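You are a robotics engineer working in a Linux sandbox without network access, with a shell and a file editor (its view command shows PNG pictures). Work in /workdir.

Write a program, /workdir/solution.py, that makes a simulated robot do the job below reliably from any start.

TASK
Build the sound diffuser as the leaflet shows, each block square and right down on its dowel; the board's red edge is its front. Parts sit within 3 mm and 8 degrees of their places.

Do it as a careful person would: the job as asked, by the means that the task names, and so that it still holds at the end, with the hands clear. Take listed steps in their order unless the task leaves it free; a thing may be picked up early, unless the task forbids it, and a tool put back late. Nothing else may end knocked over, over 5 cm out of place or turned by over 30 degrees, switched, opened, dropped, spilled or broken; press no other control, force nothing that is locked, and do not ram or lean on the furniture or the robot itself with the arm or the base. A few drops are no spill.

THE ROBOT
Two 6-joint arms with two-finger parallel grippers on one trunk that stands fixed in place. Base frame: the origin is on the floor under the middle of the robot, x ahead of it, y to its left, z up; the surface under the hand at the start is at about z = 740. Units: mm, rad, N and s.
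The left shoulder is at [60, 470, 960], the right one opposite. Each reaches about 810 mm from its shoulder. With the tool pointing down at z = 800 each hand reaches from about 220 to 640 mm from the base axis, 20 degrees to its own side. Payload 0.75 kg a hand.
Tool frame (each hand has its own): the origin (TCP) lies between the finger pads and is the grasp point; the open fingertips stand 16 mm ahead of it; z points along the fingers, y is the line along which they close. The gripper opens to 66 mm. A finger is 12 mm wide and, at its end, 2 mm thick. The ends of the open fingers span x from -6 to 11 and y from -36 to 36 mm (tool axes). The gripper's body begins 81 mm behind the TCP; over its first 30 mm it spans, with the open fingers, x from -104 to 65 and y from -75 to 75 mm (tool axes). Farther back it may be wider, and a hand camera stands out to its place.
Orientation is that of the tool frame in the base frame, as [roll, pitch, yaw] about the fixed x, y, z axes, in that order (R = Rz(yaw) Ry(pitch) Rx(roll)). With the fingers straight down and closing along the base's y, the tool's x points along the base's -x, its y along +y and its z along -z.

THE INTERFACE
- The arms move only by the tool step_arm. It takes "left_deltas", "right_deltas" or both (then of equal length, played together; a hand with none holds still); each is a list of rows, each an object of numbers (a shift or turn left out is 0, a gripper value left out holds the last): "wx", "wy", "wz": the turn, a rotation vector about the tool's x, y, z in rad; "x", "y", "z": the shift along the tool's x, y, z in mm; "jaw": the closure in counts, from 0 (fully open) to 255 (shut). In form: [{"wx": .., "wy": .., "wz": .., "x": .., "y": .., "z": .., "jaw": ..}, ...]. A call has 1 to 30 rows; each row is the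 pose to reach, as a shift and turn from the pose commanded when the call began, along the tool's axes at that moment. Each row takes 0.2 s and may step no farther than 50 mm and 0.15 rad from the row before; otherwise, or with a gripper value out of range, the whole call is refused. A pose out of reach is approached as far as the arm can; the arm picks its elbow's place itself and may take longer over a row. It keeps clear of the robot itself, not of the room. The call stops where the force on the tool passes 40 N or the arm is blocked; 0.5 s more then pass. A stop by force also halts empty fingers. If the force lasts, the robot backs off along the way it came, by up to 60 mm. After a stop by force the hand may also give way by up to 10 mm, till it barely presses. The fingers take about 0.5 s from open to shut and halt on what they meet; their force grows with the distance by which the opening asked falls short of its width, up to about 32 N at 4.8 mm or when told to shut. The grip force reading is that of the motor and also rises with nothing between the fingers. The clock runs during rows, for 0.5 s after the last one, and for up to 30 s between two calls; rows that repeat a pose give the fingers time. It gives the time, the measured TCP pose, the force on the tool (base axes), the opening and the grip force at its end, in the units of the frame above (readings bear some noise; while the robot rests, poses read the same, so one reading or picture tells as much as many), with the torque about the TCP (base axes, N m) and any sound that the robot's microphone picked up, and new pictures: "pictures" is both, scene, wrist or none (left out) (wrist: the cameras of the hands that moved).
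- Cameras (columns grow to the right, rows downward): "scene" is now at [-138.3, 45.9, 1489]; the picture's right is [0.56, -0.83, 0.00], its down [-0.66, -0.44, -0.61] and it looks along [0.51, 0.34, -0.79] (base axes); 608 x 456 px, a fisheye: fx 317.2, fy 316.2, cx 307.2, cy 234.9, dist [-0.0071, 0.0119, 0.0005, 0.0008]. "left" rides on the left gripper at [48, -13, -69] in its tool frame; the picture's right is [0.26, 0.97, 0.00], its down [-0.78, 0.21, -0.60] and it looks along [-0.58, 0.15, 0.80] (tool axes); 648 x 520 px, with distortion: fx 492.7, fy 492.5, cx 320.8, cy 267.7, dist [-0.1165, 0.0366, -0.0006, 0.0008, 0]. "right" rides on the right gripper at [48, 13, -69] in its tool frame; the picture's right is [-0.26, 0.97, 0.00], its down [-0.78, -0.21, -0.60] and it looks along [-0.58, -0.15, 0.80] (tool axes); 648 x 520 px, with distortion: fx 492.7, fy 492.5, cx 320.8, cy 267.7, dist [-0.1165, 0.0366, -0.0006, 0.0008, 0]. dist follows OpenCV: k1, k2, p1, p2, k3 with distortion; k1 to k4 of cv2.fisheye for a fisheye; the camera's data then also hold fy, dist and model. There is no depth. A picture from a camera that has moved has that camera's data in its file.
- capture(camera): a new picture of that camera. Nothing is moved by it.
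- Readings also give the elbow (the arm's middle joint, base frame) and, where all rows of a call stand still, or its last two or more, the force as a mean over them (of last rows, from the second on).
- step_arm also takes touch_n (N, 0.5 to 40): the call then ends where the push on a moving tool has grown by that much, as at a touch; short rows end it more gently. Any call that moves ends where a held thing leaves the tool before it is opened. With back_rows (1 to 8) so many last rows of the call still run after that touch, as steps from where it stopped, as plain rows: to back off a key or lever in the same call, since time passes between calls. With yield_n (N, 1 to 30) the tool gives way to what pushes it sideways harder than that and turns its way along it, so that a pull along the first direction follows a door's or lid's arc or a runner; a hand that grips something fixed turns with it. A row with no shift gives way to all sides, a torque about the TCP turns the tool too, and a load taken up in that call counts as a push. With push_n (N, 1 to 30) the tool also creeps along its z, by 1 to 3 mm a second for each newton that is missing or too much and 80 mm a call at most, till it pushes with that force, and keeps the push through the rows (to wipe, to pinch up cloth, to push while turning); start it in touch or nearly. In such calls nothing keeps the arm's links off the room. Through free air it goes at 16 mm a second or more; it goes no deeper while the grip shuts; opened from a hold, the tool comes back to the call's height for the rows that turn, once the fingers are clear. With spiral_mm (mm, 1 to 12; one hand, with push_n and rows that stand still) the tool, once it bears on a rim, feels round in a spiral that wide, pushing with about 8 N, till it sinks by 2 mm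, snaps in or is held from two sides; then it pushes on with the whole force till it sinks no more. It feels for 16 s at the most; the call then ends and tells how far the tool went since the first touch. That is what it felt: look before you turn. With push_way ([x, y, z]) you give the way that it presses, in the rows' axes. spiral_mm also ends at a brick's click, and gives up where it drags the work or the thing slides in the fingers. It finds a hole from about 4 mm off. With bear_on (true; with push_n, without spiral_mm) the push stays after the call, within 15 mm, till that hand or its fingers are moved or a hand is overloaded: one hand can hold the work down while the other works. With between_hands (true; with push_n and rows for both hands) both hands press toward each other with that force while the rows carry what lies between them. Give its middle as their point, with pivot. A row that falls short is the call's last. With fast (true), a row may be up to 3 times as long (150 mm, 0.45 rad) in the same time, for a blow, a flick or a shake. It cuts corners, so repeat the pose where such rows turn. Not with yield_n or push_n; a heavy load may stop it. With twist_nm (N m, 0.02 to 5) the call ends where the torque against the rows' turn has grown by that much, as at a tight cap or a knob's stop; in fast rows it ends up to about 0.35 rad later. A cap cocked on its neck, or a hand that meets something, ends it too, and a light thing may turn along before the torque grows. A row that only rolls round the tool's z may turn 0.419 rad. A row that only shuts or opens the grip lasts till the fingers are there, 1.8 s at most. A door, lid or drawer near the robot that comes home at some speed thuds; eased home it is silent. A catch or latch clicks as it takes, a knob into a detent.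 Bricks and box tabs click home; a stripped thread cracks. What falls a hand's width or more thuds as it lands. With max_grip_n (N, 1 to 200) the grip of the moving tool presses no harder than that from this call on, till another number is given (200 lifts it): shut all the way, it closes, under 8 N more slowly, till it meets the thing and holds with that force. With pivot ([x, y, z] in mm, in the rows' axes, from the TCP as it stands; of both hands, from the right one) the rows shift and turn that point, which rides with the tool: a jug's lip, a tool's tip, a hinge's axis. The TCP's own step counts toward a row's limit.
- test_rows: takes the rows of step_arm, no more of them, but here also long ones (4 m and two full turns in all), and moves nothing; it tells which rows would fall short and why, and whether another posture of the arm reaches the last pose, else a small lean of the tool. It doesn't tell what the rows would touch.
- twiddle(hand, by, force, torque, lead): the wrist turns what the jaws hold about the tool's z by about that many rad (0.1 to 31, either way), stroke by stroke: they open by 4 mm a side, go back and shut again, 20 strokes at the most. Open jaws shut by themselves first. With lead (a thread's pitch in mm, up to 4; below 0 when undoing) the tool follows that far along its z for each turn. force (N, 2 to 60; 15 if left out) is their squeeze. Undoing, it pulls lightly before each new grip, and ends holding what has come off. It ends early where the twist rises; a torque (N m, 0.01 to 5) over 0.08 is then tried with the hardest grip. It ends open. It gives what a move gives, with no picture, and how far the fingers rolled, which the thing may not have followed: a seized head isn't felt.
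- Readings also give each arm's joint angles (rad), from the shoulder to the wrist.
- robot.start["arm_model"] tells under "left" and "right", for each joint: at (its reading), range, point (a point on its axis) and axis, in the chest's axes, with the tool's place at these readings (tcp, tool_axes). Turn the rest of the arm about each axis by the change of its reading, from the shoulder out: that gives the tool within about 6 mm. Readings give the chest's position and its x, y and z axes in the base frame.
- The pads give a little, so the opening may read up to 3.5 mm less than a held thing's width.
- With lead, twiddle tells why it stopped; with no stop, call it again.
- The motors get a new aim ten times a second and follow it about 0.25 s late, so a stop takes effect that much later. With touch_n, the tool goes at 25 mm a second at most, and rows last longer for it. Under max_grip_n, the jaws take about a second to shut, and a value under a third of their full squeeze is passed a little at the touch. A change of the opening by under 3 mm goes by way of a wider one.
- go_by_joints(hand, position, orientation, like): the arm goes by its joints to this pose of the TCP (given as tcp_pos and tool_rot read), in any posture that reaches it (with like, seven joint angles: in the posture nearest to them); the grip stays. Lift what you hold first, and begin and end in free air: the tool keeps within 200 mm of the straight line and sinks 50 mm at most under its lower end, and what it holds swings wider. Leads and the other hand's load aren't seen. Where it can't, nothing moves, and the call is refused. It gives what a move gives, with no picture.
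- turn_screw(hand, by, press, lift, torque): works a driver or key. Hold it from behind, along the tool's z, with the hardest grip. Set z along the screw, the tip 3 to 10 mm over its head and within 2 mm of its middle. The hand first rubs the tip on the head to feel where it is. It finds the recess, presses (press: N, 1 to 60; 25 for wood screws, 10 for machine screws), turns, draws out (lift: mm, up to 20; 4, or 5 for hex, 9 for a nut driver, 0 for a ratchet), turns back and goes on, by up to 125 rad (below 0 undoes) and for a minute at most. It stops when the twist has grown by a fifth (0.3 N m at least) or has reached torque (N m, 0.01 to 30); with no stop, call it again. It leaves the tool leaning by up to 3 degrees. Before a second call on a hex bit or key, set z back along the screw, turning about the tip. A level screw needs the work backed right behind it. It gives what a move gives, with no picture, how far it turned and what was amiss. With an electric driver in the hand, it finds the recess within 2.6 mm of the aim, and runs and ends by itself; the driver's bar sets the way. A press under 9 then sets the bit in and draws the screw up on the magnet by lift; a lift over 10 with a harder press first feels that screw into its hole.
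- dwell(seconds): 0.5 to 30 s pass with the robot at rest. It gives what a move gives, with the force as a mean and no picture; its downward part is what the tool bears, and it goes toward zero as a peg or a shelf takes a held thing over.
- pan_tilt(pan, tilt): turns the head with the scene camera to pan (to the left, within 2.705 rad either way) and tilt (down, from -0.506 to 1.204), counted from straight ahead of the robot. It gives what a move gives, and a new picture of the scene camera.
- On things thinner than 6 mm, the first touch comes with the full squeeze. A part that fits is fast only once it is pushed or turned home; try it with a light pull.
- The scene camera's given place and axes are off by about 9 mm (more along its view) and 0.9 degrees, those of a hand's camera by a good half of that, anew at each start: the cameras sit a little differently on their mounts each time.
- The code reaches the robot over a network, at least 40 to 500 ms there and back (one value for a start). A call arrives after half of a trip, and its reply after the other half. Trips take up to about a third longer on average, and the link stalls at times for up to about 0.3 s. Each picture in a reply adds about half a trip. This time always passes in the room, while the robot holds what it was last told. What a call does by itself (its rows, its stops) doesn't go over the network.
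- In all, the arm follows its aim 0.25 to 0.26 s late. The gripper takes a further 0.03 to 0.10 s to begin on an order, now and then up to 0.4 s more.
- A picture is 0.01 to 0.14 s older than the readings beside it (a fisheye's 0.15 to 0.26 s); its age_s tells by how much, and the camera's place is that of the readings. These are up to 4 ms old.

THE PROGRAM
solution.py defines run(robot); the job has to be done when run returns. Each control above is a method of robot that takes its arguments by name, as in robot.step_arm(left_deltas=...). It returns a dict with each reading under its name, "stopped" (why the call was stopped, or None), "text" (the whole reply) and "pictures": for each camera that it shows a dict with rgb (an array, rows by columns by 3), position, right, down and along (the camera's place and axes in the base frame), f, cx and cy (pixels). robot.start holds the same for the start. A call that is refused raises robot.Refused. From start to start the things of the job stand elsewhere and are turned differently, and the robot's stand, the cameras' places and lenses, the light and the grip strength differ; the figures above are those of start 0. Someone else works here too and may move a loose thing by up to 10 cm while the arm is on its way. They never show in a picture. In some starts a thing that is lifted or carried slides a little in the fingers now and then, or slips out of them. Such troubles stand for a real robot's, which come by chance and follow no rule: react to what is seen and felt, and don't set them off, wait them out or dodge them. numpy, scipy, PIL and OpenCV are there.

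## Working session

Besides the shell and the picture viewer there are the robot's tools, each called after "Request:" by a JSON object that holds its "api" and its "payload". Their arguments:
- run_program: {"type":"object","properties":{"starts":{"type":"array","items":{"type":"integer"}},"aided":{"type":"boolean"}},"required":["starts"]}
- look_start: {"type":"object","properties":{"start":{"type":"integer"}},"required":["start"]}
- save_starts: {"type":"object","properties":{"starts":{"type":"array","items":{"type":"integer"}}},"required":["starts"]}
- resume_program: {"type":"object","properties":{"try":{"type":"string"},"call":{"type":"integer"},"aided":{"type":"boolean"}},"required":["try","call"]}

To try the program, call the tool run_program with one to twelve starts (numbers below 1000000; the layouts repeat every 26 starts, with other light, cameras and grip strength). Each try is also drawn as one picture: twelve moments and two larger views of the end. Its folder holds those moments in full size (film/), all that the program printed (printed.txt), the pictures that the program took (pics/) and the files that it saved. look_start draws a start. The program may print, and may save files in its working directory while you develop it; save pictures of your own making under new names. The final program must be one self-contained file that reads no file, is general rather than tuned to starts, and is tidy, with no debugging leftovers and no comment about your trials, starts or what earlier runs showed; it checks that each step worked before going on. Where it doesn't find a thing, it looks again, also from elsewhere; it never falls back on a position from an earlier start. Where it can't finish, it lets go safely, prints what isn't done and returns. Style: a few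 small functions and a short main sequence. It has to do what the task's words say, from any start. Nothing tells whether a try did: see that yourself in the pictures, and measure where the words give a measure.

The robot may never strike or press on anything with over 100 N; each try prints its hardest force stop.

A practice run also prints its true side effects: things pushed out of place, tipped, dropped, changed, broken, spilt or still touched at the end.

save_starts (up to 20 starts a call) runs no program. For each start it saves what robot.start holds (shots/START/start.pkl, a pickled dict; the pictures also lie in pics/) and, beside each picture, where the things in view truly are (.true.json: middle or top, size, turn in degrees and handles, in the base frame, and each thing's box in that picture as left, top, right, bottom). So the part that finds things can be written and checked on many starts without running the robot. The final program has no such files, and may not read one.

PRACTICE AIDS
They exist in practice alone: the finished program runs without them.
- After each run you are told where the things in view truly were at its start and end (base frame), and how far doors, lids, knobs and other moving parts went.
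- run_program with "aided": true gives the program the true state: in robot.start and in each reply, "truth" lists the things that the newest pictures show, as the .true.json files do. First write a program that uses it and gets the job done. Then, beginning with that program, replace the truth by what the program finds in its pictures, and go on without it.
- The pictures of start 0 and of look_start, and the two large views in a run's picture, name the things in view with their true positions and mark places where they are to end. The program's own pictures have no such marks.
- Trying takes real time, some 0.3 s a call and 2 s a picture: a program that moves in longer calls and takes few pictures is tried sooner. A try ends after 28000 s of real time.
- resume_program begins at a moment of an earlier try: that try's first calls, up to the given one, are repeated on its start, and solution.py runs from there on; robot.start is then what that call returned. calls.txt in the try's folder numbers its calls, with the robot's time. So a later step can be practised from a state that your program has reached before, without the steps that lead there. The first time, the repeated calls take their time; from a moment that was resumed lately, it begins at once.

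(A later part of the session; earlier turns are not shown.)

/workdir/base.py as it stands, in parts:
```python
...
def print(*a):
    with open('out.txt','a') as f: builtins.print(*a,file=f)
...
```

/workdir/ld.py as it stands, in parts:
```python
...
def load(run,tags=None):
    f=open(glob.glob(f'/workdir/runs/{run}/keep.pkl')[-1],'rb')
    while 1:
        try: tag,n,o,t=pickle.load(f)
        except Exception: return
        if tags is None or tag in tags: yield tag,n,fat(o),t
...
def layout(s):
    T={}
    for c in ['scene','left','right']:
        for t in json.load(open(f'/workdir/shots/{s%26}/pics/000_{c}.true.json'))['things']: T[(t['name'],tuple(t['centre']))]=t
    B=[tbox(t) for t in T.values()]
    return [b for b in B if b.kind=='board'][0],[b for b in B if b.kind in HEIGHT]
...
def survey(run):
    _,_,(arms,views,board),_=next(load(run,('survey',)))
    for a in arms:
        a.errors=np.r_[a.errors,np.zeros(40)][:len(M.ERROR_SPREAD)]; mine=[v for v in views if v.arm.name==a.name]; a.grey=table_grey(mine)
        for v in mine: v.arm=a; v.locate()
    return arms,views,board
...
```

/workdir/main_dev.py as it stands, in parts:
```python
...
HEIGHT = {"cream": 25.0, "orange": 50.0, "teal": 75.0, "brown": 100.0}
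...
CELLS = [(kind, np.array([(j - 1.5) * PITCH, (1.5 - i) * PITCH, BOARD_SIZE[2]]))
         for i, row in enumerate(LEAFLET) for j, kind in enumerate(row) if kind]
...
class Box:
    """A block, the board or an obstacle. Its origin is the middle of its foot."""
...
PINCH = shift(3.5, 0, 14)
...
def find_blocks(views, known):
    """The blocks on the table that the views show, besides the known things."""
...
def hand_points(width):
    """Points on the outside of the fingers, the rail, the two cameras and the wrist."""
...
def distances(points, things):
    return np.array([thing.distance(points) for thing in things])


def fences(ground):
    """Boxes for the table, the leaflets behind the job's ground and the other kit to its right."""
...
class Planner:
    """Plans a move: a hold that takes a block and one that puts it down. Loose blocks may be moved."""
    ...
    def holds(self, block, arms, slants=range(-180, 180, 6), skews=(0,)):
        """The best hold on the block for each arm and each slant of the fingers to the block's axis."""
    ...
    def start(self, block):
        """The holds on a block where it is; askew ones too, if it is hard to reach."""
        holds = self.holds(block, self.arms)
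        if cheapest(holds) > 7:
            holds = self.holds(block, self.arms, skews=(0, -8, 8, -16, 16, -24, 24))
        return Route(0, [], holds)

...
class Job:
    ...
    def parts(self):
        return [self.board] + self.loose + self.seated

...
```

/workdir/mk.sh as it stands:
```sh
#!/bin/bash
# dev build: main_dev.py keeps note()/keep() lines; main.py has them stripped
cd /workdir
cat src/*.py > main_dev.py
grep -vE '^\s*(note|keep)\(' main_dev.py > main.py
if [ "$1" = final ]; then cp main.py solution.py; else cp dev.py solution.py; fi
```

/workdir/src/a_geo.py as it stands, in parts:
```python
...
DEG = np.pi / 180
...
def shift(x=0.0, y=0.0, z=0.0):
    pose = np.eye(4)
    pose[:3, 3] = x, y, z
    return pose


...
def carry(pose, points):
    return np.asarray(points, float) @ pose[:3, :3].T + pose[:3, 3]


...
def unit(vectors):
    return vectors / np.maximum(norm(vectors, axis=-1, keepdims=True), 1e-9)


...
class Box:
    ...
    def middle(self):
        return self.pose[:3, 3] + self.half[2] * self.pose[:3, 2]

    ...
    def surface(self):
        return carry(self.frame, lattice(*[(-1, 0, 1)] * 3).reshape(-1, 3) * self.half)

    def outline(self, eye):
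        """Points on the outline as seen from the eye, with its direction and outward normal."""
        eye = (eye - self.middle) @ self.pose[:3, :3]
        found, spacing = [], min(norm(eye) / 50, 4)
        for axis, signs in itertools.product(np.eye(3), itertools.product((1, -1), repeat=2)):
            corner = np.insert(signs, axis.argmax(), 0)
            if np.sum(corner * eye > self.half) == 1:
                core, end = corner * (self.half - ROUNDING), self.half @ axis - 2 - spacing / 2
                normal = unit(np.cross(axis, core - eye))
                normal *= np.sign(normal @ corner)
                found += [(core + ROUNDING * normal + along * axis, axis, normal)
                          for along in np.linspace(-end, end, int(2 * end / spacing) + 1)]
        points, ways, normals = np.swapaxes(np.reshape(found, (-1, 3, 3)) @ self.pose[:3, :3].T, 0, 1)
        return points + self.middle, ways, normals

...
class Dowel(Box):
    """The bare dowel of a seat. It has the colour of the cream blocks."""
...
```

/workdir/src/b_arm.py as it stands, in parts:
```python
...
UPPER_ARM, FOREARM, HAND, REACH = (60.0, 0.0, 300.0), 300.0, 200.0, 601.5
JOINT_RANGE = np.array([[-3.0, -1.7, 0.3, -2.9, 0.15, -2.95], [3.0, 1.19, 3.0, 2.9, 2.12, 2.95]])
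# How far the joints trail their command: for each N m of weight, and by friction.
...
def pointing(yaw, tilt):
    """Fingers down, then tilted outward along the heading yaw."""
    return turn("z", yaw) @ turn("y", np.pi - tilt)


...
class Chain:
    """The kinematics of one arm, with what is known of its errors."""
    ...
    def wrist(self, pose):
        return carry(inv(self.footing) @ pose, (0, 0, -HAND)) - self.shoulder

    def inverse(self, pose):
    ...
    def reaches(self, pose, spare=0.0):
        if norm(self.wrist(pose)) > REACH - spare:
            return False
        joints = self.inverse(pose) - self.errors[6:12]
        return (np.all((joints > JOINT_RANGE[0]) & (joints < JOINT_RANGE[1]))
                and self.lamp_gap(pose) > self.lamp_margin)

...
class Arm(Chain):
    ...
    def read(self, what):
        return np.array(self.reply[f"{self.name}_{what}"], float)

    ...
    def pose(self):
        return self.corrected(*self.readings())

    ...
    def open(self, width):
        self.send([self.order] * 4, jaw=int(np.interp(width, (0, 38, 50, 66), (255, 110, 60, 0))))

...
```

View /workdir/v/a.png

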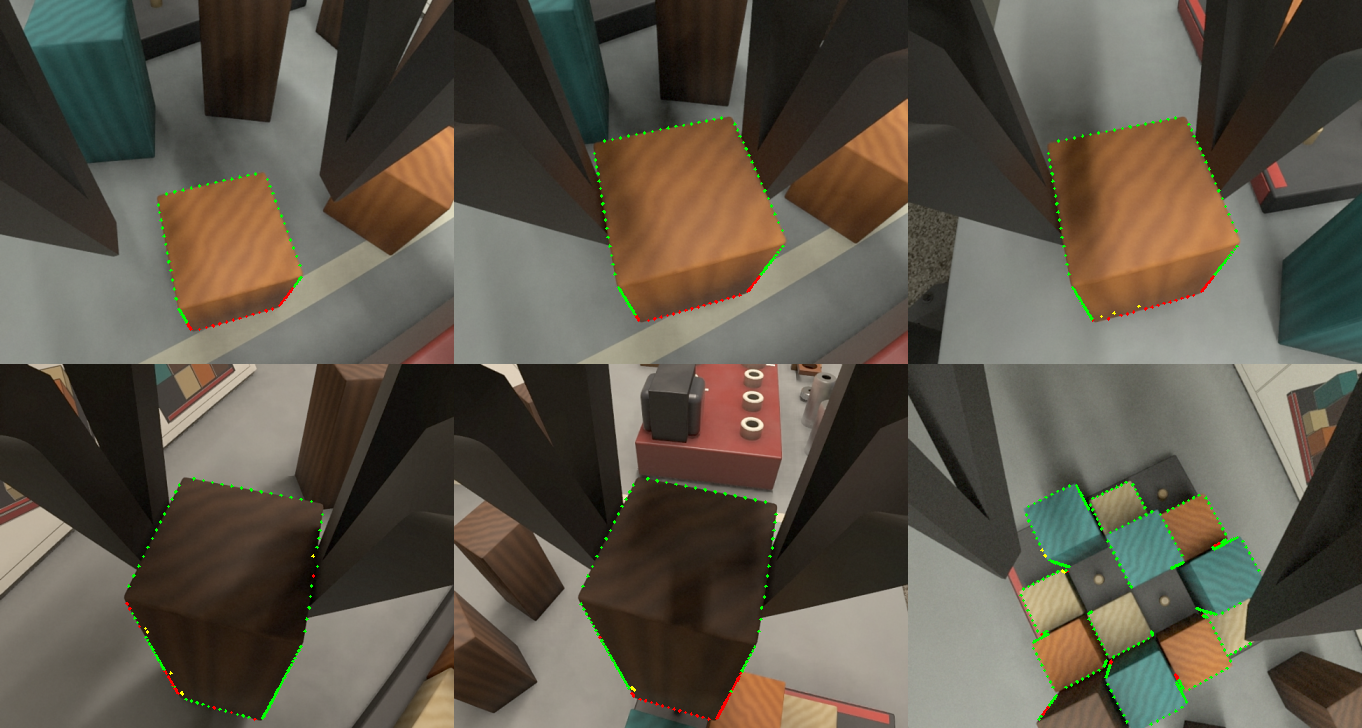

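```bash
cd /workdir && python3 - <<'EOF'
s=open('src/a_geo.py').read()
s=s.replace('''                normal = unit(np.cross(axis, core - eye))
                normal *= np.sign(normal @ corner)
''','''                across = np.cross(axis, unit(core - eye))
                normal = unit(across) * np.sign(across @ corner)
''').replace("int(2 * end / spacing) + 1)]","int(2 * end * norm(across) / spacing) + 2)]").replace("min(norm(eye) / 50, 4)","min(norm(eye) / 60, 4)")
open('src/a_geo.py','w').write(s)
EOF
./mk.sh; cat > t3.py <<'EOF'
from ld import *
arms,views,board=survey('017_start12'); F=find_blocks(views,[board]); ground=np.vstack([b.surface() for b in F+[board]])[:,:2]
_,n,(v,parts,seats),t=list(load('017_start12',('after',)))[-1]
loose=[p for p in parts[1:] if p.pose[2,3]<750]; print(len(F),ground.min(0),ground.max(0),arms[0].errors[6:]/DEG)
things=parts+[Dowel(s) for s in seats]+fences(ground); P=Planner(arms,things,loose,ground)
b=[b for b in loose if b.kind=='cream'][0]; s=[x for x in seats if x.kind=='cream'][0]
sh=lambda H:[(k[0].name[0],k[1],round(h.cost,1).item(),[(x.kind[0],*x.middle[:2].astype(int).tolist()) for x in h.blockers]) for k,h in sorted(H.items(),key=lambda kh:kh[1].cost)[:5]]
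print(sh(P.start(b).onward)); print(s.middle,sh(P.holds(s,arms[:1],range(0,70,2))))
for sl in range(30,56,3):
  for side in range(0,360,90):
    tool=s.pose@shift(z=13)@pointing(side*DEG,sl*DEG)@inv(PINCH)
    if norm(arms[0].wrist(tool))<612:
        d=distances(carry(tool,hand_points(46.0)),things); k=d.min(1).argmin()
        print(sl,side,norm(arms[0].wrist(tool)).round(1),arms[0].reaches(tool,4),arms[0].inverse(tool),things[k].kind,d.min().round(1),hand_points(46.0)[d[k].argmin()])
EOF
python3 t3.py
```

```text
15 [ 313.02 -145.23] [664.66 400.41] [-1.25 -0.34 -0.64  3.67  0.37 -2.65 -0.    0.06  0.    0.14 10.46 77.26 16.75 -0.1   0.47  0.08]
[('l', 6, 2.8, []), ('l', 12, 2.9, []), ('l', -6, 3.3, []), ('l', 0, 3.4, []), ('l', -12, 3.4, [])]
[606.09  60.34 770.88] [('l', 38, 13.4, [('b', 550, -26)]), ('l', 40, 14.9, [('b', 550, -26)])]
30 90 606.4 False [ 0.76  1.27  0.41 -0.42  1.11  0.91] brown 0.0 [ 33. -75. -81.]
33 90 599.7 False [ 0.77  1.24  0.49 -0.48  1.04  0.97] brown 0.0 [ 33. -75. -81.]
36 90 593.4 False [ 0.78  1.19  0.61 -0.56  0.96  1.05] brown 0.0 [ 33. -75. -81.]
39 0 608.9 False [ 0.48  1.29  0.41  0.64  1.14 -1.24] cream 8.3 [  7.21 -28.64   8.5 ]
39 90 587.4 True [ 0.79  1.16  0.69 -0.64  0.89  1.14] brown 0.0 [ 33. -75. -81.]
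42 0 604.9 False [ 0.47  1.31  0.41  0.7   1.12 -1.29] cream 5.5 [ 65. -26. -62.]
42 90 581.9 True [ 0.8   1.14  0.76 -0.74  0.84  1.23] brown 0.0 [ 11. -75. -81.]
45 0 601.4 False [ 0.45  1.3   0.44  0.77  1.1  -1.34] cream 3.7 [ 65. -26. -62.]
45 90 576.8 True [ 0.81  1.12  0.82 -0.84  0.81  1.33] brown 0.0 [ 11. -75. -81.]
48 0 598.3 False [ 0.44  1.28  0.52  0.85  1.06 -1.42] cream 3.3 [ 65. -26. -62.]
48 90 572.2 True [ 0.82  1.11  0.87 -0.94  0.78  1.43] brown 0.0 [ 11. -75. -81.]
51 0 595.6 False [ 0.43  1.27  0.57  0.93  1.04 -1.5 ] cream 3.1 [ 65. -26. -62.]
51 90 568.1 True [ 0.83  1.11  0.91 -1.05  0.76  1.53] brown 0.0 [ 11. -75. -81.]
54 0 593.3 False [ 0.42  1.27  0.61  1.01  1.02 -1.57] cream 0.0 [ 65. -26. -88.]
54 90 564.6 True [ 0.84  1.11  0.94 -1.15  0.75  1.64] brown 0.0 [-11. -75. -81.]
```

```bash
cd /workdir && sed -i 's/\[3.0, 1.19, 3.0/[3.0, 1.205, 3.0/' src/b_arm.py && ./mk.sh && cat > t3.py <<'EOF'
from ld import *
LP=pickle.load(open('lamps.pkl','rb'))
def f(s):
    board,B=layout(s); arm=Chain('left'); arm.lamp=LP[s]; arm.lamp_margin=25
    ground=np.vstack([b.surface() for b in B+[board]])[:,:2]; seats=[Box(k,board.pose@shift(*p)) for k,p in CELLS]
    seats.sort(key=lambda b:(HEIGHT[b.kind],-norm(b.middle-arm.shoulder))); out=[]
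    for i,x in enumerate(seats):
        P=Planner([arm],[board]+seats[:i]+[Dowel(d) for d in seats[i:]]+fences(ground),[],ground)
        H=P.holds(x,[arm],range(0,62,2)); sl=sorted(k[1] for k in H)
        if len(sl)<9: out.append(f'{x.kind[0]}{norm((x.middle-arm.shoulder)[:2]):.0f}:{sl[:1]}-{sl[-1:]}n{len(sl)}')
    return f'{s} {board.middle[:2]} '+' '.join(out)
import multiprocessing as mp
for r in mp.Pool(2).imap(f,[s for s in range(26) if s!=23]): print(r)
EOF
OMP_NUM_THREADS=1 python3 t3.py
```

```text
0 [552. 134.] 
1 [542. 142.] 
2 [514. 138.] 
3 [512. 137.] 
4 [527. 143.] 
5 [384. 172.] 
6 [502. 139.] 
7 [530. 130.] 
8 [530. 130.] 
9 [491. 116.] 
10 [526. 124.] 
11 [557. 131.] 
12 [543. 118.] 
13 [530. 130.] 
14 [518. 183.] 
15 [454. 124.] b528:[8]-[54]n7
16 [478. 144.] 
17 [526. 132.] 
18 [520. 126.] 
19 [500. 132.] 
20 [530. 130.] 
21 [538. 120.] 
22 [521. 133.] 
24 [562. 138.] 
25 [476. 137.] 
```

```bash
cd /workdir && cat > t3.py <<'EOF'
import pickle,numpy as np
L=pickle.load(open('runs/017_start3/rec.pkl','rb')); last=None
for i,(k,kw,r) in enumerate(L):
    if 'left_tcp_pos' in r: tcp=r['left_tcp_pos']
    for t in r.get('truth') or []:
        if 'teal' in t['name'] and np.hypot(t['centre'][0]-345,t['centre'][1]-190)<50:
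            if t['centre']!=last: print(i+1,k,t['centre'],tcp,'prev',prev if last else '')
            last=t['centre']; prev=(i+1,k,tcp)
EOF
python3 t3.py; grep MOVE runs/017_start3/out.txt | sed -E 's/array//g; s/ +/ /g' | cut -c1-110
```

```text
1 go_by_joints [364.0, 157.0, 777.0] [221.8, 279.2, 998.2] prev 
459 step_arm [320.0, 219.0, 777.0] [303.1, 112.6, 844.3] prev (458, 'step_arm', [310.1, 105.3, 962.1])
[142 352s] MOVE cream left [(([302., 46., 753.]), 0, 1.8, 60.0), (([493., 115., 770.]), 0, 3.3, 52.0)] True
[176 455s] MOVE cream left [(([289., 316., 753.]), 0, 2.7, 60.0), (([533., 194., 771.]), 0, 3.4, 52.0)] True
[211 534s] MOVE cream left [(([354., -77., 753.]), 12, 1.9, 60.0), (([452., 155., 771.]), 12, 4.3, 52.0)] True
[244 602s] MOVE cream left [(([359., 241., 753.]), 18, 3.9, 60.0), (([571., 75., 771.]), 18, 4.4, 52.0)] True
[277 677s] MOVE orange left [(([ 429., -126., 765.]), 30, 3.0, 60.0), (([570., 155., 783.]), 30, 5.6, 60.0)] T
[316 761s] MOVE orange left [(([549., -2., 765.]), 30, 6.6, 46.0), (([530., 74., 783.]), 30, 7.0, 60.0)] True
[351 845s] MOVE teal left [(([550., 348., 778.]), 12, 2.6, 60.0), (([350., 18., 778.]), 12, 1.8, 60.0)] False
[377 910s] MOVE orange left [(([493., 291., 765.]), 18, 4.1, 60.0), (([450., 115., 783.]), 18, 4.5, 60.0)] Tru
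[415 994s] MOVE teal left [(([350., 18., 778.]), 6, 1.7, 60.0), (([488., 75., 796.]), 6, 1.9, 60.0)] True
[452 1067s] MOVE teal left [(([305., 107., 778.]), 18, 2.8, 60.0), (([569., 114., 796.]), 18, 4.2, 60.0)] True
[493 1152s] MOVE teal left [(([365., 155., 778.]), 6, 2.3, 60.0), (([527., 155., 796.]), 6, 2.3, 60.0)] True
```

```bash
cd /workdir && cat mk.sh && wc -l src/*.py && cat src/a_geo.py src/b_arm.py
```

```text
#!/bin/bash
# dev build: main_dev.py keeps note()/keep() lines; main.py has them stripped
cd /workdir
cat src/*.py > main_dev.py
grep -vE '^\s*(note|keep)\(' main_dev.py > main.py
if [ "$1" = final ]; then cp main.py solution.py; else cp dev.py solution.py; fi
  175 src/a_geo.py
  256 src/b_arm.py
  274 src/c_view.py
  169 src/d_find.py
  188 src/e_plan.py
  281 src/f_job.py
   45 src/z_main.py
 1388 total
"""Builds the sound diffuser: fifteen blocks, the shortest first, each onto its dowel.

Both arms first calibrate themselves on the board's dowels. The left hand sets all blocks; one
that it cannot take where it stands is first moved to a better spot. Poses are 4 x 4 matrices.
"""
import collections
import copy
import functools
import itertools
import operator

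import cv2
import numpy as np
from numpy.linalg import inv, norm
from scipy import ndimage
from scipy.optimize import least_squares
from scipy.spatial import ConvexHull
from scipy.spatial.distance import cdist
from scipy.spatial.transform import Rotation

DEG = np.pi / 180
UP = np.array([0.0, 0.0, 1.0])
TABLE = 740.0

# The leaflet: its steps in order, and its view from above with the red edge below the last row.
HEIGHT = {"cream": 25.0, "orange": 50.0, "teal": 75.0, "brown": 100.0}
LEAFLET = (("brown", "orange", "teal", "cream"),
           ("cream", "teal", "brown", "orange"),
           ("teal", "brown", "cream", "teal"),
           (None, "cream", "orange", "brown"))
SIDE, ROUNDING, PITCH = 38.0, 1.0, 40.0
BOARD_SIZE, DOWEL_LENGTH, DOWEL_RADIUS = (180.0, 180.0, 18.0), 12.0, 4.0
CELLS = [(kind, np.array([(j - 1.5) * PITCH, (1.5 - i) * PITCH, BOARD_SIZE[2]]))
         for i, row in enumerate(LEAFLET) for j, kind in enumerate(row) if kind]
DOWEL_HEADS = np.array([place + [0, 0, DOWEL_LENGTH - 0.6] for _, place in CELLS])


class Trouble(Exception):
    """A step did not go as planned."""


# ---------------------------------------------------------------- geometry

def shift(x=0.0, y=0.0, z=0.0):
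    pose = np.eye(4)
    pose[:3, 3] = x, y, z
    return pose


def turn(axis, angle):
    i, j = {"x": (1, 2), "y": (2, 0), "z": (0, 1)}[axis]
    pose = np.eye(4)
    pose[i, i] = pose[j, j] = np.cos(angle)
    pose[j, i] = np.sin(angle)
    pose[i, j] = -pose[j, i]
    return pose


def carry(pose, points):
    return np.asarray(points, float) @ pose[:3, :3].T + pose[:3, 3]


def nudge(pose, step):
    """The pose shifted by step[:3] and turned about its own origin by the vector step[3:6]."""
    moved = shift(*step[:3]) @ pose
    moved[:3, :3] = Rotation.from_rotvec(step[3:6]).as_matrix() @ pose[:3, :3]
    return moved


def gap(start, end):
    """The step that nudges start to end."""
    return np.r_[end[:3, 3] - start[:3, 3],
                 Rotation.from_matrix(end[:3, :3] @ start[:3, :3].T).as_rotvec()]


def unit(vectors):
    return vectors / np.maximum(norm(vectors, axis=-1, keepdims=True), 1e-9)


def heading(vector):
    return np.arctan2(vector[1], vector[0])


def wrap(angle, period=2 * np.pi):
    return (angle + period / 2) % period - period / 2


def lattice(xs, ys, zs):
    return np.stack(np.meshgrid(xs, ys, zs, indexing="ij"), -1).astype(float)


class Box:
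    """A block, the board or an obstacle. Its origin is the middle of its foot."""

    def __init__(self, kind, pose, size=None):
        self.kind, self.pose = kind, pose
        self.half = np.array(size or (SIDE, SIDE, HEIGHT[kind])) / 2

    @property
    def frame(self):
        return self.pose @ shift(z=self.half[2])

    @property
    def middle(self):
        return self.pose[:3, 3] + self.half[2] * self.pose[:3, 2]

    @property
    def top(self):
        return self.middle[2] + abs(self.pose[2, :3]) @ self.half

    @property
    def bottom(self):
        return 2 * self.middle[2] - self.top

    @property
    def upright(self):
        return self.pose[2, 2] > 0.99

    def distance(self, points):
        beyond = np.maximum(abs((points - self.middle) @ self.pose[:3, :3]) - self.half, 0)
        return np.sqrt(beyond ** 2 @ np.ones(3))

    def surface(self):
        return carry(self.frame, lattice(*[(-1, 0, 1)] * 3).reshape(-1, 3) * self.half)

    def outline(self, eye):
        """Points on the outline as seen from the eye, with its direction and outward normal."""
        eye = (eye - self.middle) @ self.pose[:3, :3]
        found, spacing = [], min(norm(eye) / 60, 4)
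        for axis, signs in itertools.product(np.eye(3), itertools.product((1, -1), repeat=2)):
            corner = np.insert(signs, axis.argmax(), 0)
            if np.sum(corner * eye > self.half) == 1:
                core, end = corner * (self.half - ROUNDING), self.half @ axis - 2 - spacing / 2
                across = np.cross(axis, unit(core - eye))
                normal = unit(across) * np.sign(across @ corner)
                found += [(core + ROUNDING * normal + along * axis, axis, normal)
                          for along in np.linspace(-end, end, int(2 * end * norm(across) / spacing) + 2)]
        points, ways, normals = np.swapaxes(np.reshape(found, (-1, 3, 3)) @ self.pose[:3, :3].T, 0, 1)
        return points + self.middle, ways, normals

    def hides(self, eye, points, margin=0.0):
        start = (eye - self.middle) @ self.pose[:3, :3]
        ray = (points - eye) @ self.pose[:3, :3] + 1e-9
        a, b = (-self.half - margin - start) / ray, (self.half + margin - start) / ray
        enter, leave = np.minimum(a, b).max(-1), np.maximum(a, b).min(-1)
        return (enter < leave) & (enter < 1) & (leave > 0)


class Dowel(Box):
    """The bare dowel of a seat. It has the colour of the cream blocks."""

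    def __init__(self, seat):
        super().__init__("cream", seat.pose, (2 * DOWEL_RADIUS, 2 * DOWEL_RADIUS, DOWEL_LENGTH))

    def outline(self, eye):
        angles = heading(self.middle - eye) + np.r_[-90, -90, 90, 90, -80:81:20] * DEG
        outward = np.c_[np.cos(angles), np.sin(angles), 0 * angles]
        heights = np.r_[4, 8, 4, 8, [DOWEL_LENGTH - ROUNDING] * 9]
        cores = self.pose[:3, 3] + (DOWEL_RADIUS - ROUNDING) * outward + np.outer(heights, UP)
        ways = np.vstack([[UP] * 4, np.cross(outward[4:], UP)])
        normals = unit(np.cross(ways, cores - eye))
        normals *= np.sign((normals * outward).sum(1, keepdims=True))
        return cores + ROUNDING * normals, ways, normals


def distances(points, things):
    return np.array([thing.distance(points) for thing in things])


def inset(ground, points):
    """How far the points lie inside the hull of the ground."""
    sides = ConvexHull(ground).equations
    return -(points[..., :2] @ sides[:, :2].T + sides[:, 2]).max(-1)


# ---------------------------------------------------------------- arms

UPPER_ARM, FOREARM, HAND, REACH = (60.0, 0.0, 300.0), 300.0, 200.0, 601.5
JOINT_RANGE = np.array([[-3.0, -1.7, 0.3, -2.9, 0.15, -2.95], [3.0, 1.205, 3.0, 2.9, 2.12, 2.95]])
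# How far the joints trail their command: for each N m of weight, and by friction.
DROOP = np.array([0, 3.5, 1.0, 10.0, 4.0, 0]) / 1000
FRICTION = np.array([2.5, 18.5, 5.5, 2, 3.5, 2.5]) / 1000
RUN_UP = np.array([6, 20, 17, 14, 19, 10]) / 1000
PINCH = shift(3.5, 0, 14)
WIDE_OPEN = 66.0
# A finger's outline for shut jaws: outer edge, tip, inner edge.
FINGER_EDGES = np.array([[(14.63, 15.0, -15), (8.31, 2.39, 15.45)],
                         [(7.5, -0.31, 15.45), (-0.4, -0.31, 15.45)],
                         [(-1.32, -0.31, 15.45), (-18.25, 4.25, -33.3)]])
# Balls that fill the upper arm, the two halves of the forearm and the hand's body, by link.
BALL = 21.0
BALLS = {1: lattice([0, 30], [-25, 0, 25], [250, 275, 300]),
         2: lattice([0], [-28, 0, 28], np.arange(0, 200, 25)),
         3: lattice([0], [-20, 0, 20], np.arange(-100, 1, 25)),
         6: np.array([(-88, 0, -120), (0, 58, -95), (0, -58, -95), (48, 0, -80), (-45, 0, -180)])}
# Spread of an arm's errors: camera mount, joint zeros, sag under load, footing.
ERROR_SPREAD = np.r_[[6] * 3, [0.5 * DEG] * 3, [2 * DEG] * 6, [0.3 * DEG] * 4, 3, 3, 3, [0.5 * DEG] * 3]


def pointing(yaw, tilt):
    """Fingers down, then tilted outward along the heading yaw."""
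    return turn("z", yaw) @ turn("y", np.pi - tilt)


def finger_edges(width):
    return np.array([(FINGER_EDGES + [0, width / 2, 0]) * [1, side, 1] for side in (1, -1)])


class Chain:
    """The kinematics of one arm, with what is known of its errors."""

    def __init__(self, name):
        self.name, self.sign = name, {"left": -1, "right": 1}[name]
        self.shoulder = np.array([60.0, -470.0 * self.sign, 960.0])
        self.errors, self.grey = np.zeros(len(ERROR_SPREAD)), None
        self.lamp, self.lamp_margin = None, 48.0
        along = unit(np.array([-0.5765, -0.1527 * self.sign, 0.8027]))
        right = unit(np.cross(along, [0, 0, 1]))
        self.bracket = shift(47.8, 12.66 * self.sign, -69.2)
        self.bracket[:3, :3] = np.c_[right, np.cross(along, right), along]

    @property
    def mount(self):
        return nudge(self.bracket, self.errors)

    @property
    def footing(self):
        return nudge(shift(*self.shoulder), self.errors[16:]) @ shift(*-self.shoulder)

    def links(self, joints):
        """The frames of the six joints and of the tool."""
        offsets = (self.shoulder, (), UPPER_ARM, (0, 0, FOREARM), (), ())
        frames = [np.eye(4)]
        for offset, axis, angle in zip(offsets, "zyyzyz", joints):
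            angle *= self.sign if axis == "z" else 1
            frames.append(frames[-1] @ shift(*offset) @ turn(axis, angle))
        return frames[1:] + [frames[-1] @ shift(z=HAND)]

    def forward(self, joints):
        return self.links(joints)[-1]

    def jacobian(self, links, point):
        axes = np.array([link[:3, 2] * self.sign if axis == "z" else link[:3, 1]
                         for link, axis in zip(links, "zyyzyz")])
        return np.c_[np.cross(axes, point - np.array(links)[:6, :3, 3]), axes].T

    def wrist(self, pose):
        return carry(inv(self.footing) @ pose, (0, 0, -HAND)) - self.shoulder

    def inverse(self, pose):
        wrist, upper = self.wrist(pose), norm(UPPER_ARM)
        crook = np.arctan2(UPPER_ARM[0], UPPER_ARM[2])
        span = min(norm(wrist), REACH + 1)
        bend = np.arccos((span ** 2 - upper ** 2 - FOREARM ** 2) / (2 * upper * FOREARM))
        lift = (np.arctan2(norm(wrist[:2]), wrist[2])
                - np.arctan2(FOREARM * np.sin(bend), upper + FOREARM * np.cos(bend)))
        rest = (turn("z", heading(wrist)) @ turn("y", lift + bend)).T @ inv(self.footing) @ pose
        return np.array([self.sign * heading(wrist), lift - crook, bend + crook,
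                         self.sign * heading(rest[:2, 2]), np.arccos(np.clip(rest[2, 2], -1, 1)),
                         self.sign * np.arctan2(rest[2, 1], -rest[2, 0])])

    def lamp_gap(self, pose):
        """How far the arm stays from the lamp."""
        if self.lamp is None or max(pose[1, 3], (self.wrist(pose) + self.shoulder)[1]) < 100:
            return np.inf
        links = self.links(self.inverse(pose))
        middles = np.vstack([carry(links[k], balls.reshape(-1, 3)) for k, balls in BALLS.items()])
        return cdist(middles, self.lamp).min() - BALL

    def reaches(self, pose, spare=0.0):
        if norm(self.wrist(pose)) > REACH - spare:
            return False
        joints = self.inverse(pose) - self.errors[6:12]
        return (np.all((joints > JOINT_RANGE[0]) & (joints < JOINT_RANGE[1]))
                and self.lamp_gap(pose) > self.lamp_margin)

    def leaned(self, pose, spare=-6.0):
        """The pose, leaned as far as it takes to reach it and to keep the arm off the lamp."""
        for _ in range(90):
            way = pose[:3, 3] - self.shoulder
            if norm(self.wrist(pose)) <= REACH:
                if self.lamp_gap(pose) > self.lamp_margin + spare:
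                    return pose
                way = np.array([-way[1], way[0], 0])
            pose = nudge(pose, np.r_[0, 0, 0, unit(np.cross(pose[:3, 2], way)) * DEG])
        raise Trouble("a place is out of reach")

    def weight(self, joints):
        """The torque of the arm's own weight on each joint."""
        links = self.links(joints)
        masses = ((1, 0.8, carry(links[1], (42, 0, 210))), (2, 0.75, carry(links[2], (0, 0, 180))),
                  (4, 0.75, carry(links[5], (-8, 0, 85))))
        return sum(-0.0098 * mass * self.jacobian(links, middle)[2] * (np.arange(6) <= last)
                   for last, mass, middle in masses)

    def misreading(self, joints):
        """How far the joints truly stand from their readings."""
        return self.errors[6:12] + np.r_[0, self.errors[12:16], 0] * self.weight(joints)

    def corrected(self, read_pose, joints):
        """Where the tool truly is at these readings."""
        true = self.forward(joints + self.misreading(joints))
        return self.footing @ true @ inv(self.forward(joints)) @ read_pose

    def aim(self, pose):
        """The joint readings at which the tool truly has this pose."""
        joints = self.inverse(self.leaned(pose))
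        return joints - self.misreading(joints)


class Arm(Chain):
    """One arm with its gripper and its camera."""

    def __init__(self, robot, name):
        super().__init__(name)
        self.robot, self.reply = robot, robot.start
        self.rest = shift(220, -280 * self.sign, 1000) @ pointing(0.6 * self.sign, 0)
        self.order = self.goal = self.joints = self.load = None
        self.way, self.trim = np.zeros(6), np.zeros(6)

    def read(self, what):
        return np.array(self.reply[f"{self.name}_{what}"], float)

    def readings(self):
        pose = shift(*self.read("tcp_pos"))
        pose[:3, :3] = Rotation.from_euler("xyz", self.read("tool_rot")).as_matrix()
        return pose, np.delete(self.read("joint angles"), 2)

    @property
    def pose(self):
        return self.corrected(*self.readings())

    def restart(self, pose):
        """Goes to a pose in free air by an absolute command, on which later rows build."""
        joints = self.aim(pose)
        order = joints - DROOP * self.weight(joints)
        target = self.forward(order)
        self.reply = self.robot.go_by_joints(
            hand=self.name, position=target[:3, 3].tolist(), like=np.insert(order, 2, 0).tolist(),
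            orientation=Rotation.from_matrix(target[:3, :3]).as_euler("xyz").tolist())
        if self.reply["stopped"]:
            raise Trouble(f"the {self.name} arm stopped: {self.reply['stopped']}")
        self.order, self.goal, self.joints, self.trim = order, pose, joints, np.zeros(6)

    def back_off(self):
        """After a stop, which leaves the command unknown, rises a little and restarts there."""
        rows = [dict(zip("xyz", (up * self.pose[2, :3]).tolist())) for up in (20, 35, 50, 50)]
        self.reply = self.robot.step_arm(**{f"{self.name}_deltas": rows})
        self.restart(shift(z=10) @ self.pose)

    def strides(self, start, end):
        """Joint commands from start to end, each within one row of the last."""
        for count in itertools.count(1):
            orders = np.linspace(start, end, count + 1)
            frames = [self.forward(order) for order in orders]
            steps = np.array([gap(a, b) for a, b in zip(frames, frames[1:])])
            if np.all(norm(steps.reshape(-1, 2, 3), axis=2) < [30, 0.14]):
                return list(orders[1:])

    def send(self, orders, **extra):
        """Plays joint commands as rows."""
        orders = [order for pair in zip([self.order] + orders, orders) for order in self.strides(*pair)]
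        for first in range(0, len(orders), 30):
            part, back = orders[first:first + 30], inv(self.forward(self.order))
            rows = [dict(zip(("x", "y", "z", "wx", "wy", "wz"),
                             gap(np.eye(4), back @ self.forward(order)).tolist()), **extra)
                    for order in part]
            self.reply = self.robot.step_arm(**{f"{self.name}_deltas": rows})
            self.order = part[-1]
            if self.reply["stopped"] or "out of reach" in self.reply["text"]:
                self.order = None
                raise Trouble(f"the {self.name} arm stopped: {self.reply['stopped'] or 'no reach'}")

    def drive(self, postures, press=0.0):
        """Moves through the postures, making up for weight and friction, and presses down with so many N."""
        orders, links = [], self.links(postures[-1])
        pressing = -press * self.jacobian(links, (links[-1] @ PINCH)[:3, 3])[2] / 1000
        for joints in postures + postures[-1:]:
            self.way, self.joints = np.clip(self.way + (joints - self.joints) / 0.002, -1, 1), joints
            orders.append(joints + FRICTION * self.way + DROOP * (pressing - self.weight(joints)) + self.trim)
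        self.send(orders)

    def follow(self, poses, press=0.0):
        self.goal = poses[-1]
        self.drive([self.aim(pose) for pose in poses], press)

    def travel(self, pose, height):
        """Rises to the height, crosses over and comes down to the pose."""
        ends = [shift(z=max(0, height - end[2, 3])) @ end for end in (self.goal, pose)]
        joints = np.linspace(*[self.inverse(self.leaned(end)) for end in ends], 12)[1:-1]
        across = [self.footing @ self.forward(each) for each in joints]
        across = [self.leaned(shift(z=max(0, height - each[2, 3])) @ each, 6) for each in across]
        self.follow(line(self.goal, ends[0]) + ends[:1] + across + ends[1:] + line(ends[1], pose))
        self.trim = np.zeros(6)

    def carrying(self, place):
        """The tool's pose that has the load in this place."""
        return place.pose @ inv(self.load.pose)

    def miss(self, pose, tip):
        """How far the point tip of the tool is from where the pose would have it."""
        return carry(self.pose, tip) - carry(pose, tip)

    def settle(self, pose, tip, tolerance):
        """Comes up to the pose as if to sink on from it, again and again, till the tip is in place."""
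        self.goal, joints = pose, self.aim(pose)
        run_up = RUN_UP * np.where(self.aim(shift(z=-8) @ pose) - joints < -0.001, -1, 1)
        run_up[1] = RUN_UP[1]
        for attempt in range(10):
            self.drive([joints - part * run_up for part in (1, 1, 0.5, 0)])
            miss = self.miss(pose, tip)
            note("  settle", miss, gap(pose, self.pose)[3:] / DEG)
            if norm(miss / [1, 1, 3]) < tolerance * (1 + attempt / 8):
                return
            self.trim -= np.clip(self.inverse(self.pose) - self.inverse(pose), -0.02, 0.02) / (1 + attempt / 2)
        raise Trouble(f"the {self.name} hand does not come to its place")

    def open(self, width):
        self.send([self.order] * 4, jaw=int(np.interp(width, (0, 38, 50, 66), (255, 110, 60, 0))))

    def look(self):
        self.reply = self.robot.dwell(seconds=0.5)
        picture = self.robot.capture(camera=self.name)["pictures"][self.name]
        return View(self, picture)


def line(start, end):
    step = gap(start, end)
    return [nudge(start, step * part) for part in np.linspace(0, 1, int(norm(step[:3]) / 25) + 2)]
```

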